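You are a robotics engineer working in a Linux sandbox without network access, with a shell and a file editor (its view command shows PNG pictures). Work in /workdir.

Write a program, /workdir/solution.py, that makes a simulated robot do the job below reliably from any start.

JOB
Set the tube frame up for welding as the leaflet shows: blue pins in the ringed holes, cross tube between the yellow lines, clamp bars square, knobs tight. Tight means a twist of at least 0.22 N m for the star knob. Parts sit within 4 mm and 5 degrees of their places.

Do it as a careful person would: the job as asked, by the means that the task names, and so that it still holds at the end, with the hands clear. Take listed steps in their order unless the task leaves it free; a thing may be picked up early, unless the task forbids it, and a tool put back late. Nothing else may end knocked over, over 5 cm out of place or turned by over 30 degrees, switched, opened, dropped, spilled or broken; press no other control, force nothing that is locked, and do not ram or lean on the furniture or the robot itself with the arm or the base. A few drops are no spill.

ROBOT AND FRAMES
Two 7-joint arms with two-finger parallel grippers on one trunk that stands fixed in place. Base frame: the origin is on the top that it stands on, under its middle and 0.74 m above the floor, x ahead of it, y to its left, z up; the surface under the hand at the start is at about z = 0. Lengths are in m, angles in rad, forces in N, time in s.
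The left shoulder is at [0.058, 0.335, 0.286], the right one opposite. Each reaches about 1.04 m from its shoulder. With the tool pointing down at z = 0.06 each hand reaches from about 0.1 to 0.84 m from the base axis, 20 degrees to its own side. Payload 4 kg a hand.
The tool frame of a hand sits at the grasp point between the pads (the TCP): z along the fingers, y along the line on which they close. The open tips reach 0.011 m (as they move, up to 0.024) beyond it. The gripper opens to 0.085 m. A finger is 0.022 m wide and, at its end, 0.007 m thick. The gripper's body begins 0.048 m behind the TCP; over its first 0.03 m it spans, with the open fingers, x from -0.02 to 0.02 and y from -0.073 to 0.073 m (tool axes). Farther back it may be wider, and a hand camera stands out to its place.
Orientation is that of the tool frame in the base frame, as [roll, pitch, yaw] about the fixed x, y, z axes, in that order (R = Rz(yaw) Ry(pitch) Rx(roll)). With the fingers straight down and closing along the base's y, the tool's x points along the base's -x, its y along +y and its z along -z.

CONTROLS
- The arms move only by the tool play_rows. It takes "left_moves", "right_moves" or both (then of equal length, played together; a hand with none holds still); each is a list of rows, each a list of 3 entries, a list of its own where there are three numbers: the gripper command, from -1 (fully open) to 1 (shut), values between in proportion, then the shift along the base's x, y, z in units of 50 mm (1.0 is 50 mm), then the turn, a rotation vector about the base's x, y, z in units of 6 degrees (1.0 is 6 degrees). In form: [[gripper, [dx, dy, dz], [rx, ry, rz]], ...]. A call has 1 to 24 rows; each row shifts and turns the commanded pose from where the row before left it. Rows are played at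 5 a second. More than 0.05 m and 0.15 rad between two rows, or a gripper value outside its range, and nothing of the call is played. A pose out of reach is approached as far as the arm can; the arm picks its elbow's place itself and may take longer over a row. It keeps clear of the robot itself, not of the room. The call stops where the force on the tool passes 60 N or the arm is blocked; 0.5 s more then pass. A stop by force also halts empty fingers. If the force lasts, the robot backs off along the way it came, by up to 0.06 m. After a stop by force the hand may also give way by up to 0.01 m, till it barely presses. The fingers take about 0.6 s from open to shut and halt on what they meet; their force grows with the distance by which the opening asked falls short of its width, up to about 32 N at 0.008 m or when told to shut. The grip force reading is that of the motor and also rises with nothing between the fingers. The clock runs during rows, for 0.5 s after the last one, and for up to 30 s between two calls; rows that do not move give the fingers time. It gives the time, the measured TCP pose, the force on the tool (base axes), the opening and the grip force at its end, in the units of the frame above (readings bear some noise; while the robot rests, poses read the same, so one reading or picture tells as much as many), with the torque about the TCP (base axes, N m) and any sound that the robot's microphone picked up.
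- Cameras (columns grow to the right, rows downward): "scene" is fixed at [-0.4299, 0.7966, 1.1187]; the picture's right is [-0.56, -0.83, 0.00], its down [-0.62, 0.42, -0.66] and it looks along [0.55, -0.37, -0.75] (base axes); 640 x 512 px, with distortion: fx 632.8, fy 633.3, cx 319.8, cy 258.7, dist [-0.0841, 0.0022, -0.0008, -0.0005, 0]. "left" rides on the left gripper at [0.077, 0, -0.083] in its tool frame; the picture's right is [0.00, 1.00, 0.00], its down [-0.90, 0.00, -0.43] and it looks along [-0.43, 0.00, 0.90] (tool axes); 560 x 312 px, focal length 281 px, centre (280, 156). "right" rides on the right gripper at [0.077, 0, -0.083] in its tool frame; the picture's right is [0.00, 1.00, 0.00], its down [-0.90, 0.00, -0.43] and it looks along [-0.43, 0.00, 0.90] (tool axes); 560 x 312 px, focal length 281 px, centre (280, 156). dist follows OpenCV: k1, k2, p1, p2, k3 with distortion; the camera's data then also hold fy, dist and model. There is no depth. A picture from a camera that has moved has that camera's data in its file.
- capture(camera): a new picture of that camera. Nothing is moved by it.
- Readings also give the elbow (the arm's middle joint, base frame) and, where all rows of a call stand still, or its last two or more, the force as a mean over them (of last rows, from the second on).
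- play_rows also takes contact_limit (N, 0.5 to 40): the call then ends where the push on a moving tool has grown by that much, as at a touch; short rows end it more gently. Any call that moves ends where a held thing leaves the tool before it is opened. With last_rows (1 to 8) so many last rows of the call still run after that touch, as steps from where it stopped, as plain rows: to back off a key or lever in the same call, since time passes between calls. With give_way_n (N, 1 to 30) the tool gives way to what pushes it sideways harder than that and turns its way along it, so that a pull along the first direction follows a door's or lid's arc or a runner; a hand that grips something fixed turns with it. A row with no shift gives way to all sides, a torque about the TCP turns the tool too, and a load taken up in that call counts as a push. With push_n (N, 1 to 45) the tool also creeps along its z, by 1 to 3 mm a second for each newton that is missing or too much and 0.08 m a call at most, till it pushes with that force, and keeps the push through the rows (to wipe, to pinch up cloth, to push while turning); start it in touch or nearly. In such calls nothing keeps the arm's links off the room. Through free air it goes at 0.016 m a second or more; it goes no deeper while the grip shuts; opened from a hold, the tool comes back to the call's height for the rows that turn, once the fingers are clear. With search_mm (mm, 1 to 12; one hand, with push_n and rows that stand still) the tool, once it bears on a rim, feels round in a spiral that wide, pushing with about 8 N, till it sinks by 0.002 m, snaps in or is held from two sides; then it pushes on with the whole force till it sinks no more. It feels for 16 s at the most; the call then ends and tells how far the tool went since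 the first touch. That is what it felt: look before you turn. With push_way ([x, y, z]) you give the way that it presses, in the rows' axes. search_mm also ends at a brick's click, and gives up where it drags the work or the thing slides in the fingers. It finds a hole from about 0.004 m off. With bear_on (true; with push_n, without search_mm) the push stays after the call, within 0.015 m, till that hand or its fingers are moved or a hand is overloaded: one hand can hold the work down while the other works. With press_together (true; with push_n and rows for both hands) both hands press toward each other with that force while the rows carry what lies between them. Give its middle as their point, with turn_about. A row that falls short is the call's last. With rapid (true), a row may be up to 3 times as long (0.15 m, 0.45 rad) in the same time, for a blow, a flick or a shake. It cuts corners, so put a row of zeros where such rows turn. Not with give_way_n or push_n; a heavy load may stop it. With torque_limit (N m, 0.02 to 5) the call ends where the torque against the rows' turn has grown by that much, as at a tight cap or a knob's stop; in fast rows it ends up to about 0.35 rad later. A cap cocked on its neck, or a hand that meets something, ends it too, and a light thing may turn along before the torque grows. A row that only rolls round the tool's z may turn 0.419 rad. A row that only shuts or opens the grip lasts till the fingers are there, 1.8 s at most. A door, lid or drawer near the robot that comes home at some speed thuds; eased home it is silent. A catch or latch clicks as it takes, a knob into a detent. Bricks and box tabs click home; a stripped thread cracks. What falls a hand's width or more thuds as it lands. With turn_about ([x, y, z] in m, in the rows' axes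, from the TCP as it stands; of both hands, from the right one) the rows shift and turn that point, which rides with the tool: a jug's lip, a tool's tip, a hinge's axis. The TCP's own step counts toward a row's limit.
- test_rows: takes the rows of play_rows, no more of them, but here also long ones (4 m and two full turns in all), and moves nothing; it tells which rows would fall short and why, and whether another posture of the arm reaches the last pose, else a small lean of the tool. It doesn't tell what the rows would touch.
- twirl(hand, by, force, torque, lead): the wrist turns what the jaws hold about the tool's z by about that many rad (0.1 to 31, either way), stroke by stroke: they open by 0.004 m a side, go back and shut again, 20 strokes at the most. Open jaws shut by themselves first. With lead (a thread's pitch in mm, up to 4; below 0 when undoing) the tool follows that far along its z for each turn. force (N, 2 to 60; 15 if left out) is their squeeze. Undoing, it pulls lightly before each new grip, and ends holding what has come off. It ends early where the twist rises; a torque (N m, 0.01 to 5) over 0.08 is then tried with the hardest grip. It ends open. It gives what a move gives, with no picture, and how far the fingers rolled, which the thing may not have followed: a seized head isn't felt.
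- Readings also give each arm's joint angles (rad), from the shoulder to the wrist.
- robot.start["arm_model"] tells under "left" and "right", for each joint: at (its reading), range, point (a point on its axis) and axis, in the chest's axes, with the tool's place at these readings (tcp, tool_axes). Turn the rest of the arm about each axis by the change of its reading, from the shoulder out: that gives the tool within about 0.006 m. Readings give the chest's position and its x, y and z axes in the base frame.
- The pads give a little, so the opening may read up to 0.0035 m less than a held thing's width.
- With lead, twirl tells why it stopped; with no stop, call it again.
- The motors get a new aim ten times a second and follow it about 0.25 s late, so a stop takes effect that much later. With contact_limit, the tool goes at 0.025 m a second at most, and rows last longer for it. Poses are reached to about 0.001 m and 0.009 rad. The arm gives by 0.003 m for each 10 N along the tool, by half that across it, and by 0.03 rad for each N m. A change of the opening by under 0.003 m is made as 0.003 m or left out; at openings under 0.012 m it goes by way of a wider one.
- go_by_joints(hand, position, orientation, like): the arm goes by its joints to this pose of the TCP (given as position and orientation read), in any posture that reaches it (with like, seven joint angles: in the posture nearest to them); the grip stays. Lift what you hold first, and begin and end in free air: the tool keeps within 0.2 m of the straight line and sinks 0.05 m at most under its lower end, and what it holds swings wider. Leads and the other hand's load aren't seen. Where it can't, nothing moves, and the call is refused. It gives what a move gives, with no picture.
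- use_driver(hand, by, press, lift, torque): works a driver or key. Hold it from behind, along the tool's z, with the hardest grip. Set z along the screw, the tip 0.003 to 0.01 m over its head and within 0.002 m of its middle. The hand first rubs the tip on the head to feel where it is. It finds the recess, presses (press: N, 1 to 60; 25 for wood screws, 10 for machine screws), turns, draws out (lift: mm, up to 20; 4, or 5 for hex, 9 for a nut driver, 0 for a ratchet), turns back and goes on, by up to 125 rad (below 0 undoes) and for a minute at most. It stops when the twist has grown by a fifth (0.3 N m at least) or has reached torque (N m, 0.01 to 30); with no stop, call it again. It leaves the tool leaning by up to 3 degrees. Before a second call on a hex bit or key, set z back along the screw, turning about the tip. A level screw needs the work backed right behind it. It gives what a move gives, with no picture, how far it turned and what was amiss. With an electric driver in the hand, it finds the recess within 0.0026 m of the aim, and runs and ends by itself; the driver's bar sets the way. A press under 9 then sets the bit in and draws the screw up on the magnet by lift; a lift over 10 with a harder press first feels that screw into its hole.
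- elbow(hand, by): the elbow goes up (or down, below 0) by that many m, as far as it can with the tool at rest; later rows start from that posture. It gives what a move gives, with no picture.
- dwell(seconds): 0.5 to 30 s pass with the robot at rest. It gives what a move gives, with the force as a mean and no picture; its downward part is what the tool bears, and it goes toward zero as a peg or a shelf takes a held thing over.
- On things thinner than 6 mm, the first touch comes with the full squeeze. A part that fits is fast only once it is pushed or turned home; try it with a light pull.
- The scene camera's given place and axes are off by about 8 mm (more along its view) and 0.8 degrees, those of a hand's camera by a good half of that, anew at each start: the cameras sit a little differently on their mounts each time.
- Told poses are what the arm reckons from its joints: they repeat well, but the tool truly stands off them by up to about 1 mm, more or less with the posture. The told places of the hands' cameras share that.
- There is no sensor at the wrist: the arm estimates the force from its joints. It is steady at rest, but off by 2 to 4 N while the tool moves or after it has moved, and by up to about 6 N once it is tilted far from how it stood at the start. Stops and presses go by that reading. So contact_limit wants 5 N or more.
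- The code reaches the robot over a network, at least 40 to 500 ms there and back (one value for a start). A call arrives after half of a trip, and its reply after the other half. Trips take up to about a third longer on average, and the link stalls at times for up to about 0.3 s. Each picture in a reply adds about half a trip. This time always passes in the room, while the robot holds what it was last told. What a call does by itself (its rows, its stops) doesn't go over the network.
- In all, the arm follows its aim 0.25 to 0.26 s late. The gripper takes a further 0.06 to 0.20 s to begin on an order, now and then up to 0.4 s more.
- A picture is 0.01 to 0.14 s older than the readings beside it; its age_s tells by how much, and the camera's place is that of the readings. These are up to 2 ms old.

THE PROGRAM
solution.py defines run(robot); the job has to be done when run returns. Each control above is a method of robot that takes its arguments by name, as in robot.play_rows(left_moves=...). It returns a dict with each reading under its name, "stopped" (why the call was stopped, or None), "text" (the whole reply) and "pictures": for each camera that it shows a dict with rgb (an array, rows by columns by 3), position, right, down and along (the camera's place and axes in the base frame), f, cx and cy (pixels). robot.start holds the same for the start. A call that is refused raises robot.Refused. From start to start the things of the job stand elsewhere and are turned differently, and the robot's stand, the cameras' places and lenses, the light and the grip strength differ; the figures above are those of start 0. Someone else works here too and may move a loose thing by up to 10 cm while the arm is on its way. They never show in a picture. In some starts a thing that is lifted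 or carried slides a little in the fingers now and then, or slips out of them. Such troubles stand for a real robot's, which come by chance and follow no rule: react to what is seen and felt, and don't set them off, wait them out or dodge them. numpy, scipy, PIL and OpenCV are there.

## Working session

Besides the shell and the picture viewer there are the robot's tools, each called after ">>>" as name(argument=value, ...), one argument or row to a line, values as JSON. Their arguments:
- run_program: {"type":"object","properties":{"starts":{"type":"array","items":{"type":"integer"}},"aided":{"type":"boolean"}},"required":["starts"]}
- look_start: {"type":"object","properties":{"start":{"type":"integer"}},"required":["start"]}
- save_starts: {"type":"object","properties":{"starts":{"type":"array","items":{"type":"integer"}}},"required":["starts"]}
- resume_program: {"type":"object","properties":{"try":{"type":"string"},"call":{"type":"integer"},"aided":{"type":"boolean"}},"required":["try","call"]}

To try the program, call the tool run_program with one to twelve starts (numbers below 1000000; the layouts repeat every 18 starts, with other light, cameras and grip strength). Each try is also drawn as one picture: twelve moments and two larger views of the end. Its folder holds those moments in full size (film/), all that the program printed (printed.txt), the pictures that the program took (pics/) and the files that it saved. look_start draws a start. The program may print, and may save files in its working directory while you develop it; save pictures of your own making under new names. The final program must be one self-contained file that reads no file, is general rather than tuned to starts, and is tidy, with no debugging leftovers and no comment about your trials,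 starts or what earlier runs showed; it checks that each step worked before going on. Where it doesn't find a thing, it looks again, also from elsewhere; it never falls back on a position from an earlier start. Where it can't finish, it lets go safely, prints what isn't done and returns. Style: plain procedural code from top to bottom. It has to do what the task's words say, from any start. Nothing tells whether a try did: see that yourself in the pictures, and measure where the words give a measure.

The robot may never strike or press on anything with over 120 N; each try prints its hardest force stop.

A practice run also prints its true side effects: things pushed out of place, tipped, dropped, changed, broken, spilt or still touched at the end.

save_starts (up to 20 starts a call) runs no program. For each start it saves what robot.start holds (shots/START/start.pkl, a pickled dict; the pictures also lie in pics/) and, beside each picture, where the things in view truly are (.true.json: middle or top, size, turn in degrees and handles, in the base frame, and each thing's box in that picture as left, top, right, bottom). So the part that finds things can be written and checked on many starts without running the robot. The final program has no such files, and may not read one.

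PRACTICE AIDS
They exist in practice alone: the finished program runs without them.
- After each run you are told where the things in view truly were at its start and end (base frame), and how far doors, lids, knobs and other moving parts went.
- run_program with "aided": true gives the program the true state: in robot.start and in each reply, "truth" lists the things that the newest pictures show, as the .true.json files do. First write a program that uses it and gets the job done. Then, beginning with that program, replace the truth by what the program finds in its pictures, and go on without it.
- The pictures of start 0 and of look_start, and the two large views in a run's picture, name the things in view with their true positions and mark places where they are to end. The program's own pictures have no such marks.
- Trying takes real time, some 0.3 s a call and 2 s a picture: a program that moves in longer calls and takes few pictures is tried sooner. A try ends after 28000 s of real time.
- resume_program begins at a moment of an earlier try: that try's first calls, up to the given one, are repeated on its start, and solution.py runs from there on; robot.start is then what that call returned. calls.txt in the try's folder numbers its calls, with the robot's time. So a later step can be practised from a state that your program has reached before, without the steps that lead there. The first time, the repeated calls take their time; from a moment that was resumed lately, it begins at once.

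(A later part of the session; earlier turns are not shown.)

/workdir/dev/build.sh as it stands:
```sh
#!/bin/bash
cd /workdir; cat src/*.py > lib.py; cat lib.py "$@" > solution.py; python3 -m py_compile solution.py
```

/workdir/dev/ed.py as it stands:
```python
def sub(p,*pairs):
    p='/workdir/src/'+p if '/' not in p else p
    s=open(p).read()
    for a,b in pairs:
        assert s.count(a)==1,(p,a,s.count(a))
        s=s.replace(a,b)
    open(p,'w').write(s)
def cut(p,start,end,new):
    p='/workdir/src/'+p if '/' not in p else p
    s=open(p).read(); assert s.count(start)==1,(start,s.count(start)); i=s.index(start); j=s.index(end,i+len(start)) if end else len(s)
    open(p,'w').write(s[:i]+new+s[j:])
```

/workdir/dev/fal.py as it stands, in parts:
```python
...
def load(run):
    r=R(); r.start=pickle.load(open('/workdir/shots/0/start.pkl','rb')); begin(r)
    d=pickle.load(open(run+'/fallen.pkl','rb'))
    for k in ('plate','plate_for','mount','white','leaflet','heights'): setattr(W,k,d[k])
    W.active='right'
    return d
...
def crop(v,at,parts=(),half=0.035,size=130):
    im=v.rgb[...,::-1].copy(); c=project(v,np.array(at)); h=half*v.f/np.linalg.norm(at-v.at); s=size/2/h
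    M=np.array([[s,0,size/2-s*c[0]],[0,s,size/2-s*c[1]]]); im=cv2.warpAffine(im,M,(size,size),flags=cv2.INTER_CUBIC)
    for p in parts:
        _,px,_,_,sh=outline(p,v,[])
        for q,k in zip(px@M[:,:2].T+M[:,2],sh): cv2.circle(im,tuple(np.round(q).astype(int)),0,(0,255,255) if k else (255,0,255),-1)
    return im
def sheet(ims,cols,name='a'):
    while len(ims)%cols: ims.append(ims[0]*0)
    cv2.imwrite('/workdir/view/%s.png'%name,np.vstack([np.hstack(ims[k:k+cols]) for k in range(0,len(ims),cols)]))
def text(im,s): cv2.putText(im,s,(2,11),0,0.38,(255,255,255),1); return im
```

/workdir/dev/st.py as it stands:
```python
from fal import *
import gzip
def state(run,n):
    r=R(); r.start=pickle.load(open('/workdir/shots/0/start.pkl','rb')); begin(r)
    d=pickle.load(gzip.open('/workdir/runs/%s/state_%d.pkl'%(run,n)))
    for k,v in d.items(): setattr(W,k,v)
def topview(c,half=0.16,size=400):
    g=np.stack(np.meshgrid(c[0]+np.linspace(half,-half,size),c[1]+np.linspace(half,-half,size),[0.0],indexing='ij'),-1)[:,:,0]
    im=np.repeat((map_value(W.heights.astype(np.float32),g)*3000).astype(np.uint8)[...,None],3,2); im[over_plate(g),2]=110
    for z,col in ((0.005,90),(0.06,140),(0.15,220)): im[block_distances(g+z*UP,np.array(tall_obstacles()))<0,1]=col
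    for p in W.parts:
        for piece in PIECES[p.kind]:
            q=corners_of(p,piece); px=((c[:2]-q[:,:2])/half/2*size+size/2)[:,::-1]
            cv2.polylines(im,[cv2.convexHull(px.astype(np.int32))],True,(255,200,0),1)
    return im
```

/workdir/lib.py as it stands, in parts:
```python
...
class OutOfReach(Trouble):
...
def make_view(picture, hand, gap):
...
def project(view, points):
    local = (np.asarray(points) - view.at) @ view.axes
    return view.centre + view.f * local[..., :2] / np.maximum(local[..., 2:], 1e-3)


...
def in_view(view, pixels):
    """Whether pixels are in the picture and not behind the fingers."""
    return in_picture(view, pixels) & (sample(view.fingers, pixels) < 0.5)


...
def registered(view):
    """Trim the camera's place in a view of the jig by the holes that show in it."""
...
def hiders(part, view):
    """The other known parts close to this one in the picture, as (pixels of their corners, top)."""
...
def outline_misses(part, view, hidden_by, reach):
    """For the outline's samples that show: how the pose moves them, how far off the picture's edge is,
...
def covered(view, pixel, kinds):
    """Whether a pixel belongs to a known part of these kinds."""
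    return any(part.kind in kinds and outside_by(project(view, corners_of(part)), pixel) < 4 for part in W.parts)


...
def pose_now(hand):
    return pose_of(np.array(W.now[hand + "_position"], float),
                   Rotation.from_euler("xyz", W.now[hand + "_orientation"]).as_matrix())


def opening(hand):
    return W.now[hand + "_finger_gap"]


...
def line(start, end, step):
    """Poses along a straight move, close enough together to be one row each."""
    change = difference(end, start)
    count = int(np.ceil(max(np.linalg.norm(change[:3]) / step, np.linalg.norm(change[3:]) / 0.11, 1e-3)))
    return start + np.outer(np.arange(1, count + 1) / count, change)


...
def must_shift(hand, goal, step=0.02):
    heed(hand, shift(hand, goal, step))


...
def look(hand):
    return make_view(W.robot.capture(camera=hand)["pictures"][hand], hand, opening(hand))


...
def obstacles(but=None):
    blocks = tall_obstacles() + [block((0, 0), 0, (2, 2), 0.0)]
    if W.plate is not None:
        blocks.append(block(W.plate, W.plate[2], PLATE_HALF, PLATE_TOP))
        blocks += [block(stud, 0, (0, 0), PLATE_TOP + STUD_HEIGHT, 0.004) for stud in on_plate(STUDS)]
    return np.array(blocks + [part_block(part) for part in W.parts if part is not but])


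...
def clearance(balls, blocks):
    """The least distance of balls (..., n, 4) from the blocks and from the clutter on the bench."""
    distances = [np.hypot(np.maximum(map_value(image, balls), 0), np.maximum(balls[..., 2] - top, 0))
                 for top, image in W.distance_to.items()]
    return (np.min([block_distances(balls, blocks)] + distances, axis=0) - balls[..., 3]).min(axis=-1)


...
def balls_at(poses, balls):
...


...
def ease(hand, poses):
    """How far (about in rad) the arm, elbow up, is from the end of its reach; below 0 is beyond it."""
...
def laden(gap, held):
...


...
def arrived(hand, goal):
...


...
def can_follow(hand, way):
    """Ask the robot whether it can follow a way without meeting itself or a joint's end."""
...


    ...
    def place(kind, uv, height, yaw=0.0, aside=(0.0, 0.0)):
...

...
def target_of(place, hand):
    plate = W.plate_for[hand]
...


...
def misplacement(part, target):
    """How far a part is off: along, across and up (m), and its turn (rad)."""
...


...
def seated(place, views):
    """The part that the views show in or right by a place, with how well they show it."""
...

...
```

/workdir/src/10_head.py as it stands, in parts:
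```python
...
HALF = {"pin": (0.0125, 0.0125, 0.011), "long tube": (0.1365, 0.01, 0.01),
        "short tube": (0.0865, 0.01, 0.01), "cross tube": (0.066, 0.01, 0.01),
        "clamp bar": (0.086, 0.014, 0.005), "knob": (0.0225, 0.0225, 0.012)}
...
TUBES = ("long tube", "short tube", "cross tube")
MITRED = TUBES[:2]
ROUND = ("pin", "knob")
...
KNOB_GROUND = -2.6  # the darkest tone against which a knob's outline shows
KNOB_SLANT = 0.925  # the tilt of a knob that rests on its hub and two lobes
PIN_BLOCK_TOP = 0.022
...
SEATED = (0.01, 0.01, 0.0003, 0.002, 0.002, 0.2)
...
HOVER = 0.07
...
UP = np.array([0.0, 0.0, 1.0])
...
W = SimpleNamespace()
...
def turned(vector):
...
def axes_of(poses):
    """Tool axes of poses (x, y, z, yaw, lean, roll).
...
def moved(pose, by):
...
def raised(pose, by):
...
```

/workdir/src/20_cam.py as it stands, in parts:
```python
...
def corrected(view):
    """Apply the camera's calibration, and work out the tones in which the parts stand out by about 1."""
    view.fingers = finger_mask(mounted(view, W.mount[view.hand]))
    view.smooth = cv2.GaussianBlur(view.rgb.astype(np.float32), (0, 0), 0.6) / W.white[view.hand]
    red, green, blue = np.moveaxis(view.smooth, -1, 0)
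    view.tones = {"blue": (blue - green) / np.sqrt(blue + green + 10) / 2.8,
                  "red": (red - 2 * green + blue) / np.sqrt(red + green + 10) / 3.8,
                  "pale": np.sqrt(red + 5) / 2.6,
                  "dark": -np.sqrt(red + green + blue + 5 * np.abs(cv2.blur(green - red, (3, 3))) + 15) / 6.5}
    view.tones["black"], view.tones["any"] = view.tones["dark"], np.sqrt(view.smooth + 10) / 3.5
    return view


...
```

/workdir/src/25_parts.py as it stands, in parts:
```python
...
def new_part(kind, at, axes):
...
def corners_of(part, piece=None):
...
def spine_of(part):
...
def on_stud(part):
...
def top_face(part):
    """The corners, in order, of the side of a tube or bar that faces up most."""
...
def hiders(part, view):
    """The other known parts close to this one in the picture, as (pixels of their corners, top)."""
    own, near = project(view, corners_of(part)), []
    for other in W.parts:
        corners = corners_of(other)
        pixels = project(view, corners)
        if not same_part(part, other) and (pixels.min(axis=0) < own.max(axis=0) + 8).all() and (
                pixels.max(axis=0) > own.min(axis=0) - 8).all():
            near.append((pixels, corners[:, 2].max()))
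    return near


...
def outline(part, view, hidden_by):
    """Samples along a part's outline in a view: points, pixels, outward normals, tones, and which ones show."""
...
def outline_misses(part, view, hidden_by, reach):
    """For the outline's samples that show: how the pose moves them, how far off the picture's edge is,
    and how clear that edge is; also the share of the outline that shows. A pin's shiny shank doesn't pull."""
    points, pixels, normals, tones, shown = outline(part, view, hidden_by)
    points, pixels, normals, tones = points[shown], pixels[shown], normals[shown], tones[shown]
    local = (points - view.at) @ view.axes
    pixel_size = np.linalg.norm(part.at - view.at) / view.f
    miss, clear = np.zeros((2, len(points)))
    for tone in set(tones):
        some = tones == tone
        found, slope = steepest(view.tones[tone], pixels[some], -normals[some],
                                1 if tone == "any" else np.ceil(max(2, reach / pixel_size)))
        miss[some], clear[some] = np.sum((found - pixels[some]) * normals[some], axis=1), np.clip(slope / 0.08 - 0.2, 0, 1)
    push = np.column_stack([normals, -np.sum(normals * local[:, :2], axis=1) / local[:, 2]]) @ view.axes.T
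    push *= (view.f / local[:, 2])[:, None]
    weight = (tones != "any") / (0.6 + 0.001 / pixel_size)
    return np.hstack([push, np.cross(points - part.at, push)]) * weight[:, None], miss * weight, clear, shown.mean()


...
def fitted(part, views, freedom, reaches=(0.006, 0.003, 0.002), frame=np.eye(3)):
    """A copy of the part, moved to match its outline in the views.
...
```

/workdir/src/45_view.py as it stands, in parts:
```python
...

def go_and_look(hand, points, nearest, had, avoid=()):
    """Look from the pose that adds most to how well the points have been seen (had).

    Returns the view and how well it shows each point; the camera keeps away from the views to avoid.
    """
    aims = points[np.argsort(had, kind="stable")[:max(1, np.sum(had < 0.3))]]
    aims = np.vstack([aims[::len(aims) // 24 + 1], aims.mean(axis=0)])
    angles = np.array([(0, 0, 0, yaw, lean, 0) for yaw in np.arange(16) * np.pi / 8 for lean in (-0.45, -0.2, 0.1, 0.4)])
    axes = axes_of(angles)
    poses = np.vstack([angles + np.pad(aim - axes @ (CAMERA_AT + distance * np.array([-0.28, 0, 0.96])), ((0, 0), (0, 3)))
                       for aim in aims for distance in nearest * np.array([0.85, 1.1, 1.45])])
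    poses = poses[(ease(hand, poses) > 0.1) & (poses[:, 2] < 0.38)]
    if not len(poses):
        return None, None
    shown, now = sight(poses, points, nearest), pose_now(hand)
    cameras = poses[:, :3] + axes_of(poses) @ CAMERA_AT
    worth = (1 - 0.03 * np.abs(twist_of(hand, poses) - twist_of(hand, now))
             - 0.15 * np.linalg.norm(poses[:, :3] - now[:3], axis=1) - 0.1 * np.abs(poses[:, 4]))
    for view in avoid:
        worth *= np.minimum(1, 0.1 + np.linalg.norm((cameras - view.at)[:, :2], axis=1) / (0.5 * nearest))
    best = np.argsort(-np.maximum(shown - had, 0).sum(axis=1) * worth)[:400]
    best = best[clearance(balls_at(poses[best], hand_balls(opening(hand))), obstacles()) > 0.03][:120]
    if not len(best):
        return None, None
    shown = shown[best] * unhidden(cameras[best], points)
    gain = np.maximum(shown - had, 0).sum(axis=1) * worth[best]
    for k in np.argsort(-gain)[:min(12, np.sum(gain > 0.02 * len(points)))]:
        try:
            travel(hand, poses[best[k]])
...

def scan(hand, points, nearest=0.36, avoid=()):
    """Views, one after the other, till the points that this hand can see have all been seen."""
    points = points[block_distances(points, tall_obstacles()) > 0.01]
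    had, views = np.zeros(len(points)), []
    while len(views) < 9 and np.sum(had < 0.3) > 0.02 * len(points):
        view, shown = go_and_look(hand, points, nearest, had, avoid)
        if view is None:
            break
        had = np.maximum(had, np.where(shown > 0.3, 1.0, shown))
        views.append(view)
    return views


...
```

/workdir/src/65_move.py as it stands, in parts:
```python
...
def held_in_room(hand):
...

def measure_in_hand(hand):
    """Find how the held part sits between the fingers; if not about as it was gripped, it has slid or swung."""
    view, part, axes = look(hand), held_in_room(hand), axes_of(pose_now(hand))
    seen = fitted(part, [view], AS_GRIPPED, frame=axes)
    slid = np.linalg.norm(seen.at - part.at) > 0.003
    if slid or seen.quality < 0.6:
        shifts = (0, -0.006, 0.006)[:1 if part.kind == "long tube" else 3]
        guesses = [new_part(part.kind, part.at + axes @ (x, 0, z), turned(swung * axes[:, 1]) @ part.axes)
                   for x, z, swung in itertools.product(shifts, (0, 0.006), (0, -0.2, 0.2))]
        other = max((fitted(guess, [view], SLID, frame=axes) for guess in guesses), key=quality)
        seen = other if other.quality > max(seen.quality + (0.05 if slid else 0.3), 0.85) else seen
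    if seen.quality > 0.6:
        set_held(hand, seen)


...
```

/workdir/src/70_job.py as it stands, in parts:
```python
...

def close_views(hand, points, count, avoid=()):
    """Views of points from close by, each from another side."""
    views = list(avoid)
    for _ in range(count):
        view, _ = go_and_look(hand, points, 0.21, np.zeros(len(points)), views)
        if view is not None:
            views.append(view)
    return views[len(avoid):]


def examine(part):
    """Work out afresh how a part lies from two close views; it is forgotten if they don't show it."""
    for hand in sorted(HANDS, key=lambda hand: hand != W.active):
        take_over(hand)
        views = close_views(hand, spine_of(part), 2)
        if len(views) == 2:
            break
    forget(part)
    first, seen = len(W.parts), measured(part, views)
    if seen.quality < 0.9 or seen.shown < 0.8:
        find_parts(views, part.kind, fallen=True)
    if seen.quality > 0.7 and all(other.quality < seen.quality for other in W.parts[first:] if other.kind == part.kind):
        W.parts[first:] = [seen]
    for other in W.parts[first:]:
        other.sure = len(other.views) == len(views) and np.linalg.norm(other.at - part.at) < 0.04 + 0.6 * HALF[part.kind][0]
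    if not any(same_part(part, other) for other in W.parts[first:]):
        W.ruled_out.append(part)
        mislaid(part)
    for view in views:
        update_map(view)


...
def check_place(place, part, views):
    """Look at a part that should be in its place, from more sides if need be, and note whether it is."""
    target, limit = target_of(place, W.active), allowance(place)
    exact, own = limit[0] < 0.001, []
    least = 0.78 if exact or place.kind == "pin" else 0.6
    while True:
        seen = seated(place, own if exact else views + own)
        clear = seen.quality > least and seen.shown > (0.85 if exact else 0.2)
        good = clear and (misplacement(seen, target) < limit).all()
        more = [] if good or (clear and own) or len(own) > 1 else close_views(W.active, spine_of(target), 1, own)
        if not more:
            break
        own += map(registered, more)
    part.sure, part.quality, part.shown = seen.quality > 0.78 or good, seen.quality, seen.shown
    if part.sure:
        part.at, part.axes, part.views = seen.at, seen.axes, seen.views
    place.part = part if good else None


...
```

```bash
cd /workdir/dev && python - <<'E'
from ed import *
sub('25_parts.py',('''    """The other known parts close to this one in the picture, as (pixels of their corners, top)."""''',
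'''    """The other known parts close to this one in the picture, as pixels of their corners and the height up to
    which they hide its outline. In front of another tube a tube's outline doesn't show at any height."""'''),
("            near.append((pixels, corners[:, 2].max()))","            near.append((pixels, np.inf if part.kind in TUBES and other.kind in TUBES else corners[:, 2].max()))"))
E
./build.sh; cat > m4.py <<'E'
from st import *
import re,json,sys
def pics(run): return [None]+[f for f in sorted(glob.glob(f'/workdir/runs/{run}/pics/*.png'),key=lambda f:(int(f.split('/')[-1].split('_')[0]),f)) if not f.split('/')[-1].startswith('000')]
def vw(f,gap=0.032):
    j=json.load(open(f[:-4]+'.json')); j['rgb']=cv2.imread(f)[...,::-1].copy()
    return make_view(j,'left' if 'left' in f else 'right',gap)
def states(run): return sorted(int(f.split('_')[-1][:-4]) for f in glob.glob(f'/workdir/runs/{run}/state_*.pkl'))
def aslant(place,views):
    t=target_of(place,W.active); L=2*HALF[place.kind][0]-0.02*(place.kind in MITRED)
    return max((fitted(new_part(place.kind,t.at+t.axes@[side*s,0,0.0105],t.axes@turned([0,-side*0.021/L,0])),views,SEATED) for side in (-1,1) for s in (0.005,0.015)),key=quality)
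if __name__=='__main__':
  for run in sys.argv[1:]:
    run=run.split('/')[-1]; F=pics(run); S=states(run); L=open(f'/workdir/runs/{run}/printed.txt').read().split('\n')
    st=[re.match(r'\[(\d+) \d+s p(\d+)\] *(.*)',l) for l in L]; st=[(int(g[1]),int(g[2]),g[3]) for g in st if g]
    out=[]
    for i,(n,p,tx) in enumerate(st):
        if tx=='review':
            nx=next(((n2,p2) for n2,p2,t2 in st[i+1:] if p2>p),None)
            if not nx: continue
            s=next((s for s in S if s>=nx[0]),S[-1]); state(run,s); ps=range(p+1,min(nx[1],p+2)+1)
            pls=[pl for pl in W.places if pl.kind in TUBES and pl.part is not None]; tag='R'
        elif tx.startswith('check') and 'tube' in tx and any(w in st[i-1][2] for w in ('lowered','slid')):
            s=next((s for s in S if s>=n),S[-1]); state(run,s); ps=[st[i-1][1]+1]
            at=np.array(tx.split(' at [')[1].split(']')[0].split(),float)
            pls=[min((pl for pl in W.places if pl.kind in TUBES),key=lambda pl:np.linalg.norm(target_of(pl,W.active).at-at))]; tag='1'
        else: continue
        if not pls: continue
        W.active='left' if 'left' in F[ps[0]] else 'right'; W.plate=W.plate_for[W.active]
        V=[registered(vw(F[k],opening(W.active))) for k in ps]
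        for pl in pls:
            a,b=seated(pl,V),aslant(pl,V)
            out.append((run,tag,ps[0],pl.kind,round(a.quality,2),round(b.quality,2),round(a.shown,2)))
            print(*out[-1],sep=',',flush=True)
E
(python m4.py ../runs/031_* ../runs/025_start7[4-9] > /tmp/a1.txt 2>&1 & python m4.py ../runs/016_* > /tmp/a2.txt 2>&1; wait); cat /tmp/a1.txt /tmp/a2.txt | wc -l; cat /tmp/a1.txt /tmp/a2.txt | awk -F, 'NF<6 || $6>$5-0.03' | head -70
```

```text
231
031_start110,1,53,long tube,0.88,0.92,0.59
031_start110,R,64,short tube,1.0,0.98,0.59
031_start110,R,64,cross tube,0.82,0.91,0.7
031_start110,R,72,short tube,1.0,0.98,0.57
031_start110,R,72,cross tube,0.55,0.68,0.7
031_start110,R,81,short tube,1.0,1.0,0.58
031_start110,R,81,cross tube,0.61,0.74,0.7
031_start90,1,65,cross tube,1.0,1.0,0.73
031_start90,R,85,short tube,0.98,0.96,0.59
031_start90,R,85,cross tube,1.0,1.0,0.7
025_start74,1,49,long tube,1.0,1.0,0.39
025_start74,1,72,short tube,0.91,0.96,0.43
025_start74,1,75,cross tube,0.79,0.91,0.46
025_start74,1,81,cross tube,0.95,0.92,0.73
025_start74,R,84,short tube,1.0,1.0,0.57
025_start74,R,84,cross tube,0.48,0.69,0.68
025_start74,R,98,short tube,1.0,1.0,0.58
025_start74,R,98,cross tube,0.52,0.63,0.7
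025_start74,R,105,cross tube,0.54,0.72,0.7
025_start74,R,115,cross tube,0.66,0.71,0.68
025_start74,R,124,short tube,0.95,0.98,0.57
025_start74,R,124,cross tube,0.41,0.65,0.68
025_start74,R,138,cross tube,0.57,0.67,0.68
025_start75,R,69,long tube,1.0,0.99,0.73
025_start75,R,87,short tube,1.0,1.0,0.57
025_start75,R,92,long tube,0.98,0.96,0.48
025_start75,R,92,short tube,0.98,1.0,0.57
025_start75,R,92,cross tube,0.54,0.62,0.68
025_start76,1,44,long tube,1.0,1.0,0.6
025_start76,1,58,cross tube,0.49,1.0,0.73
025_start76,1,65,cross tube,0.76,0.92,0.47
025_start76,R,69,cross tube,0.44,0.44,0.7
025_start76,R,82,cross tube,0.45,0.56,0.7
025_start76,R,93,short tube,0.98,1.0,0.58
025_start76,R,93,cross tube,0.59,0.59,0.7
025_start76,R,97,short tube,1.0,1.0,0.59
025_start76,R,107,short tube,1.0,1.0,0.58
025_start76,R,107,cross tube,0.68,0.69,0.7
025_start76,R,124,cross tube,0.29,0.66,0.7
025_start76,R,143,short tube,1.0,1.0,0.57
025_start76,R,143,short tube,1.0,1.0,0.58
025_start76,R,143,cross tube,0.54,0.89,0.7
025_start77,R,72,long tube,0.98,0.96,0.53
025_start77,R,83,short tube,0.97,0.97,0.43
025_start77,R,88,short tube,0.97,1.0,0.59
025_start77,R,88,cross tube,0.61,0.63,0.7
025_start77,R,96,cross tube,0.45,0.52,0.7
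025_start77,R,103,short tube,1.0,1.0,0.58
025_start77,R,112,long tube,0.72,0.75,0.34
025_start77,R,112,short tube,0.97,1.0,0.59
025_start77,R,124,short tube,0.92,0.93,0.45
025_start77,R,124,cross tube,0.67,0.83,0.68
025_start77,R,143,short tube,0.94,0.98,0.59
025_start77,R,150,short tube,0.94,0.97,0.59
025_start77,R,178,cross tube,0.73,0.79,0.68
025_start78,1,96,long tube,0.97,0.95,0.53
025_start78,R,142,short tube,1.0,1.0,0.5
025_start78,1,147,cross tube,0.87,0.95,0.73
025_start78,R,148,short tube,0.69,0.71,0.54
025_start79,1,89,long tube,0.81,0.92,0.56
025_start79,1,105,long tube,0.66,0.69,0.55
025_start79,1,127,cross tube,0.89,1.0,0.73
025_start79,R,128,short tube,0.98,0.98,0.59
025_start79,R,128,cross tube,0.64,0.75,0.7
Traceback (most recent call last):
  File "/workdir/dev/m4.py", line 28, in <module>
    W.active='left' if 'left' in F[ps[0]] else 'right'; W.plate=W.plate_for[W.active]
                                 ~^^^^^^^
IndexError: list index out of range
```

```bash
cd /workdir/dev && cat > m5.py <<'E'
from m4 import *
ims=[]
for run,s,ps in (('025_start74',None,(84,85)),('025_start76',None,(69,70)),('025_start77',None,(96,97)),('031_start110',None,(64,65)),('031_start110',None,(72,73)),('025_start76',None,(124,125))):
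    F=pics(run); L=open(f'/workdir/runs/{run}/printed.txt').read()
    n=next(int(a) for a,b in re.findall(r'\[(\d+) \d+s p(\d+)\]',L) if int(b)>=ps[-1]); state(run,next((x for x in states(run) if x>=n),states(run)[-1]))
    W.active='left' if 'left' in F[ps[0]] else 'right'; W.plate=W.plate_for[W.active]
    V=[registered(vw(F[k],opening(W.active))) for k in ps]; pl=W.places[10]; a=seated(pl,V)
    for v in V:
        ims.append(text(crop(v,a.at,[a],0.085,300),'%s q%.2f own %.2f'%(run[9:],a.quality,seated(pl,[v]).quality)))
sheet(ims,6)
E
python m5.py
```

```text
(no output)
```

View /workdir/view/a.png

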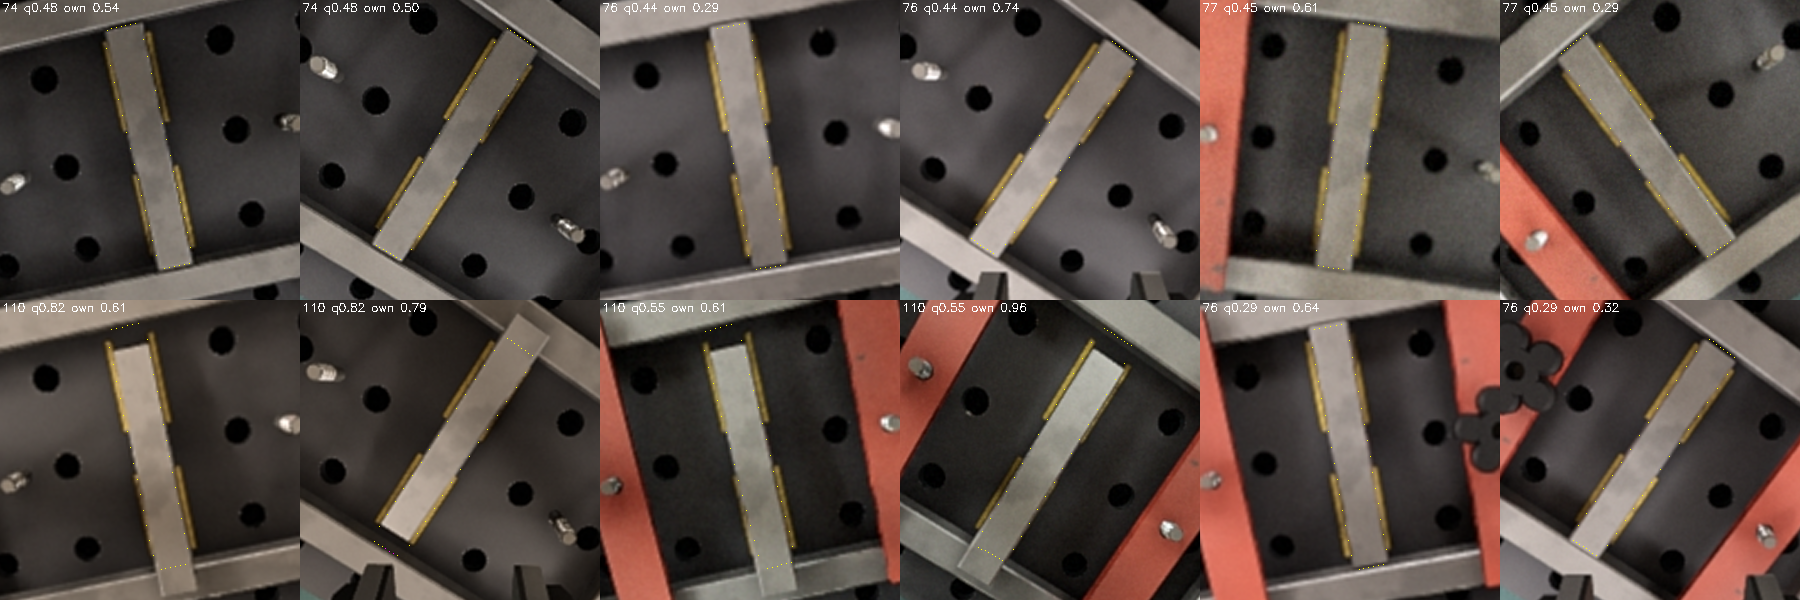

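```bash
cd /workdir/dev && python - <<'E'
from ed import *
sub('20_cam.py',('"pale": np.sqrt(red + 5) / 2.6,','"pale": np.sqrt(np.minimum(red, 1.15 * blue) + 5) / 2.6,'))
sub('/workdir/dev/m4.py',("        if not pls: continue","        if not pls or ps[-1]>=len(F): continue"),
("a,b=seated(pl,V),aslant(pl,V)","a=seated(pl,V); t=target_of(pl,W.active); sd=[round((v.at-t.at)@t.axes[:,1]/(v.at[2]-.056),2) for v in V]"),("round(b.quality,2),round(a.shown,2)))","round(a.shown,2),*np.round(misplacement(a,t)[[0,1,3]]*1000,1),*sd))"))
E
./build.sh; (python m4.py ../runs/031_* ../runs/025_start7[4-9] > /tmp/b1.txt 2>&1 & python m4.py ../runs/025_start8[03] ../runs/017_* > /tmp/b2.txt 2>&1; wait); cat /tmp/b1.txt /tmp/b2.txt | wc -l; cat /tmp/b1.txt /tmp/b2.txt | awk -F, 'NF<6 || $5<0.85' | head -70; grep -h "031_start110.*cross" /tmp/b1.txt; for f in a1 b1; do awk -F, '{s[$4]+=$5;n[$4]++} END{for(k in s) print k,s[k]/n[k]}' /tmp/$f.txt; done
```

```text
280
031_start110,1,47,long tube,0.76,0.59,2.6,1.2,2.3,-0.02
031_start110,R,72,cross tube,0.75,0.7,0.0,0.1,0.3,0.03,-0.04
031_start110,R,81,cross tube,0.84,0.7,0.0,0.0,9.4,-0.03,0.03
031_start90,R,85,long tube,0.83,0.35,0.0,0.4,3.3,-0.3,-0.14
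025_start74,1,62,long tube,0.79,0.59,1.3,0.8,7.6,-0.0
025_start74,1,75,cross tube,0.83,0.46,0.2,3.8,56.2,0.03
025_start74,R,84,cross tube,0.75,0.68,0.0,0.3,8.6,-0.02,0.04
025_start74,R,98,cross tube,0.71,0.7,0.0,0.0,2.0,0.02,-0.05
025_start74,R,115,cross tube,0.77,0.68,0.0,0.3,4.5,0.01,-0.05
025_start74,R,124,cross tube,0.73,0.68,0.0,0.3,5.8,-0.02,0.04
025_start74,R,138,cross tube,0.84,0.68,0.0,0.1,6.2,-0.02,0.04
025_start76,1,58,cross tube,0.55,0.69,6.3,0.2,8.1,0.01
025_start76,R,69,cross tube,0.71,0.7,0.0,0.1,5.4,0.01,0.06
025_start76,R,82,cross tube,0.79,0.7,0.0,0.1,8.2,0.01,0.06
025_start76,R,93,cross tube,0.8,0.7,0.0,0.7,9.6,0.01,-0.05
025_start76,R,97,cross tube,0.8,0.62,0.0,0.9,14.5,0.03,-0.04
025_start76,R,107,cross tube,0.8,0.7,0.0,0.8,13.3,0.02,-0.04
025_start76,R,124,cross tube,0.71,0.7,0.0,0.2,6.3,0.01,0.06
025_start77,R,88,cross tube,0.82,0.7,0.0,0.4,4.0,-0.01,0.07
025_start77,R,96,cross tube,0.71,0.7,0.0,0.2,9.2,0.02,-0.04
025_start77,R,112,long tube,0.72,0.34,0.0,0.7,3.5,-0.14,-0.31
025_start78,R,142,short tube,0.82,0.38,0.0,0.0,4.9,-0.43,-0.46
025_start78,R,148,short tube,0.7,0.54,0.1,0.2,2.6,-0.65,-0.65
025_start79,1,89,long tube,0.81,0.56,0.4,0.9,6.4,0.01
025_start79,1,105,long tube,0.66,0.55,3.1,1.7,1.0,0.01
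025_start83,1,100,long tube,0.82,0.65,0.7,1.2,6.8,0.01
025_start83,R,148,cross tube,0.77,0.7,0.0,0.3,0.3,0.02,-0.07
031_start110,1,63,cross tube,0.86,0.57,0.0,0.3,8.9,0.03
031_start110,R,64,cross tube,0.93,0.7,0.0,0.5,5.2,0.03,0.03
031_start110,R,72,cross tube,0.75,0.7,0.0,0.1,0.3,0.03,-0.04
031_start110,R,81,cross tube,0.84,0.7,0.0,0.0,9.4,-0.03,0.03
cross tube 0.7125
short tube 0.979419
long tube 0.9572
cross tube 0.87075
short tube 0.98
long tube 0.9542
```

```bash
cd /workdir/dev && cat > m5.py <<'E'
from m4 import *
ims=[]
for run,k,ps in (('031_start90',11,(85,86)),('031_start110',11,(72,73)),('031_start110',12,(81,82))):
    F=pics(run); L=open(f'/workdir/runs/{run}/printed.txt').read()
    n=next(int(a) for a,b in re.findall(r'\[(\d+) \d+s p(\d+)\]',L) if int(b)>=ps[-1]); state(run,next((x for x in states(run) if x>=n),states(run)[-1]))
    W.active='left' if 'left' in F[ps[0]] else 'right'; W.plate=W.plate_for[W.active]
    V=[registered(vw(F[k],opening(W.active))) for k in ps]; pl=W.places[k]; a=seated(pl,V); t=target_of(pl,W.active)
    for v in V:
        ims.append(text(crop(v,a.at,[t],0.1,300),'%s q%.2f own %.2f'%(run[9:],a.quality,seated(pl,[v]).quality)))
        v.rgb=np.repeat(np.clip(v.tones['red']*120+40,0,255).astype(np.uint8)[...,None],3,2); ims.append(crop(v,a.at,[t],0.1,300))
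        r,m,c,s=outline_misses(t,v,hiders(t,v),0.003); print(np.round(np.quantile(m,[.1,.25,.5,.75,.9]),2),c.mean(),np.linalg.norm(t.at-v.at)/v.f)
sheet(ims,6)
E
python m5.py
```

```text
[-0.08  0.27  1.36  1.63  2.09] 1.0 0.0012834307750707074
[-0.22  0.05  0.93  1.28  1.58] 1.0 0.000993584271090593
[-0.53  0.39  0.97  1.44  1.69] 1.0 0.0012273755474793001
[-0.94  0.36  0.74  1.19  1.32] 1.0 0.0009502400521102014
[-0.67  0.27  0.79  1.42  1.82] 0.9235210469500585 0.0012589070920794169
[-0.31  0.3   0.67  1.33  1.69] 0.9586433578903476 0.000989713548057415
```

View /workdir/view/a.png

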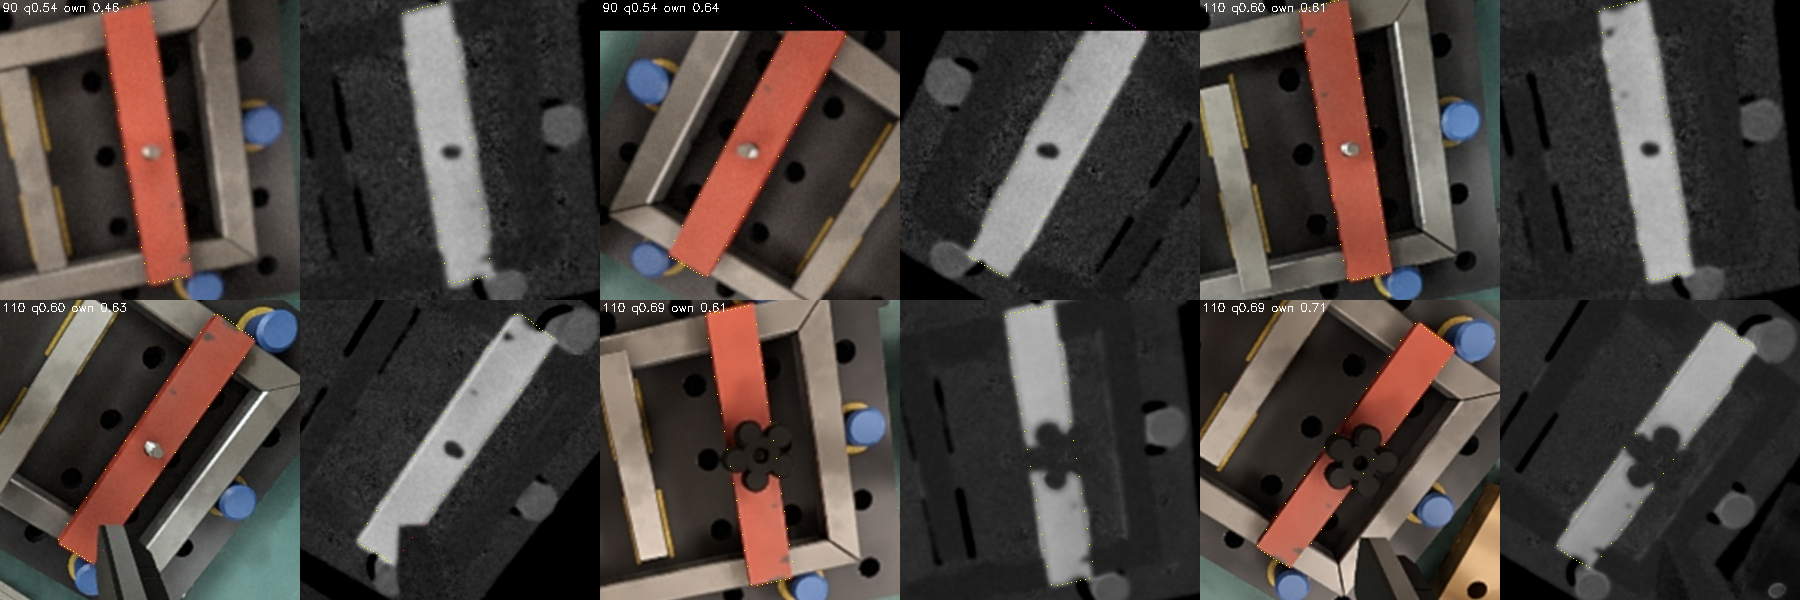

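```bash
cd /workdir/dev && python - <<'E'
from ed import *
sub('10_head.py',("KNOB_SLANT =","RED_BLEED = 1.0  # pixels by which a clamp bar looks larger against the dark plate\nKNOB_SLANT ="))
sub('25_parts.py',("    push = np.column_stack([normals,","    miss -= RED_BLEED * (part.kind == \"clamp bar\" and on_stud(part))\n    push = np.column_stack([normals,"))
sub('45_view.py',('''def go_and_look(hand, points, nearest, had, avoid=()):''','''def go_and_look(hand, points, nearest, had, avoid=(), along=UP):'''),
('''    Returns the view and how well it shows each point; the camera keeps away from the views to avoid.
''','''    Returns the view and how well it shows each point. The camera keeps away from the views to avoid;
    a step in the direction along doesn't count for that.
'''),
('''        worth *= np.minimum(1, 0.1 + np.linalg.norm((cameras - view.at)[:, :2], axis=1) / (0.5 * nearest))
''','''        apart = np.linalg.norm(np.cross((cameras - view.at) * [1, 1, 0], along), axis=1)
        worth *= np.minimum(1, 0.1 + apart / (0.5 * nearest))
'''),
('''def scan(hand,''','''def look_aside(hand, by):
    """Look from a step away, or as far the other way; with no room for that, from where the hand is."""
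    for side in (1, -1):
        way = line(pose_now(hand), moved(pose_now(hand), side * by), 0.02)
        room = clearance(balls_at(way, laden(opening(hand), W.held[hand])), obstacles())
        if ease(hand, way).min() > 0.03 and room.min() > 0.004 and can_follow(hand, way):
            must_shift(hand, way[-1])
            break
    return look(hand)


def scan(hand,'''))
sub('65_move.py',('''def measure_in_hand(hand):''','''def view_of_held(hand):
    """A view of the held part; a tube's end doesn't show in front of another tube."""
    view, part = look(hand), held_in_room(hand)
    ends = project(view, corners_of(part))
    if part.kind in TUBES and any(covered(view, end, TUBES) for end in ends[in_view(view, ends)]):
        return look_aside(hand, 0.04 * part.axes[:, 0])
    return view


def measure_in_hand(hand):'''),
("    view, part, axes = look(hand), held_in_room(hand), axes_of(pose_now(hand))","    view, part, axes = view_of_held(hand), held_in_room(hand), axes_of(pose_now(hand))"),
('''        measure_in_hand(hand)
''','''        measure_in_hand(hand)
        if not arrived(hand, raised(near, HOVER)):
            must_shift(hand, raised(near, HOVER))
'''))
sub('65_move.py',("    ends = project(view, corners_of(part))\n    if part.kind in TUBES and any(","    ends = project(view, corners_of(part, top_face(part)))\n    if part.kind in TUBES and any("))
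sub('70_job.py',('''def close_views(hand, points, count, avoid=()):''','''def close_views(hand, points, count, avoid=(), along=UP):'''),
("np.zeros(len(points)), views)","np.zeros(len(points)), views, along)"),
('''def examine(part):''','''def views_of(part, count, avoid=()):
    """Close views of a part. To tell how high a long part lies, they have to differ across it."""
    return close_views(W.active, spine_of(part), count, avoid, UP if part.kind in ROUND else part.axes[:, 0])


def examine(part):'''),
("        views = close_views(hand, spine_of(part), 2)","        views = views_of(part, 2)"),
("close_views(W.active, spine_of(target), 1, own)","views_of(target, 1, own)"))
E
grep -n "def check_place" -A 22 ../src/70_job.py
```

```text
146:def check_place(place, part, views):
147-    """Look at a part that should be in its place, from more sides if need be, and note whether it is."""
148-    target, limit = target_of(place, W.active), allowance(place)
149-    exact, own = limit[0] < 0.001, []
150-    least = 0.78 if exact or place.kind == "pin" else 0.6
151-    while True:
152-        seen = seated(place, own if exact else views + own)
153-        clear = seen.quality > least and seen.shown > (0.85 if exact else 0.2)
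154-        good = clear and (misplacement(seen, target) < limit).all()
155-        more = [] if good or (clear and own) or len(own) > 1 else views_of(target, 1, own)
156-        if not more:
157-            break
158-        own += map(registered, more)
159-    part.sure, part.quality, part.shown = seen.quality > 0.78 or good, seen.quality, seen.shown
160-    if part.sure:
161-        part.at, part.axes, part.views = seen.at, seen.axes, seen.views
162-    place.part = part if good else None
163-
164-
165-def clamped(place):
166-    """Whether a tight knob holds the part of this place, so that it is not to be touched."""
167-    knobs = [other for other in W.places if other.kind == "knob" and other.part is not None]
168-    return any(place.kind in MITRED or np.allclose(place.uv, knob.uv) for knob in knobs)
```

```bash
cd /workdir && ls src dev good && wc -l src/*
```

```text
dev:
ba.py
base0.py
build.sh
collect.py
common.py
data.py
drop.py
ed.py
f1.py
f2.py
f3.py
fal.py
g1.py
g2.py
g3.py
g4.py
g5.py
k1.py
k2.py
k3.py
k4.py
k5.py
k6.py
log.py
m1.py
m2.py
m3.py
m4.py
m5.py
meas.py
mkresume.py
mont.py
o1.py
off.py
p1.py
p2.py
p3.py
p4.py
p5.py
plates.py
resume_gen.py
ring0.py
sheet.py
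short.py
st.py
sum.sh
t1.py
t2.py
t3.py
t4.py
t5.py
t6.py
where.py

good:
solution_018.py
solution_030.py
src_018
src_030

src:
10_head.py
20_cam.py
25_parts.py
27_find.py
30_arm.py
40_plan.py
45_view.py
50_cal.py
60_grip.py
65_move.py
70_job.py
  146 src/10_head.py
  177 src/20_cam.py
  177 src/25_parts.py
  289 src/27_find.py
   82 src/30_arm.py
  291 src/40_plan.py
   85 src/45_view.py
   96 src/50_cal.py
  205 src/60_grip.py
  257 src/65_move.py
  299 src/70_job.py
 2104 total
```

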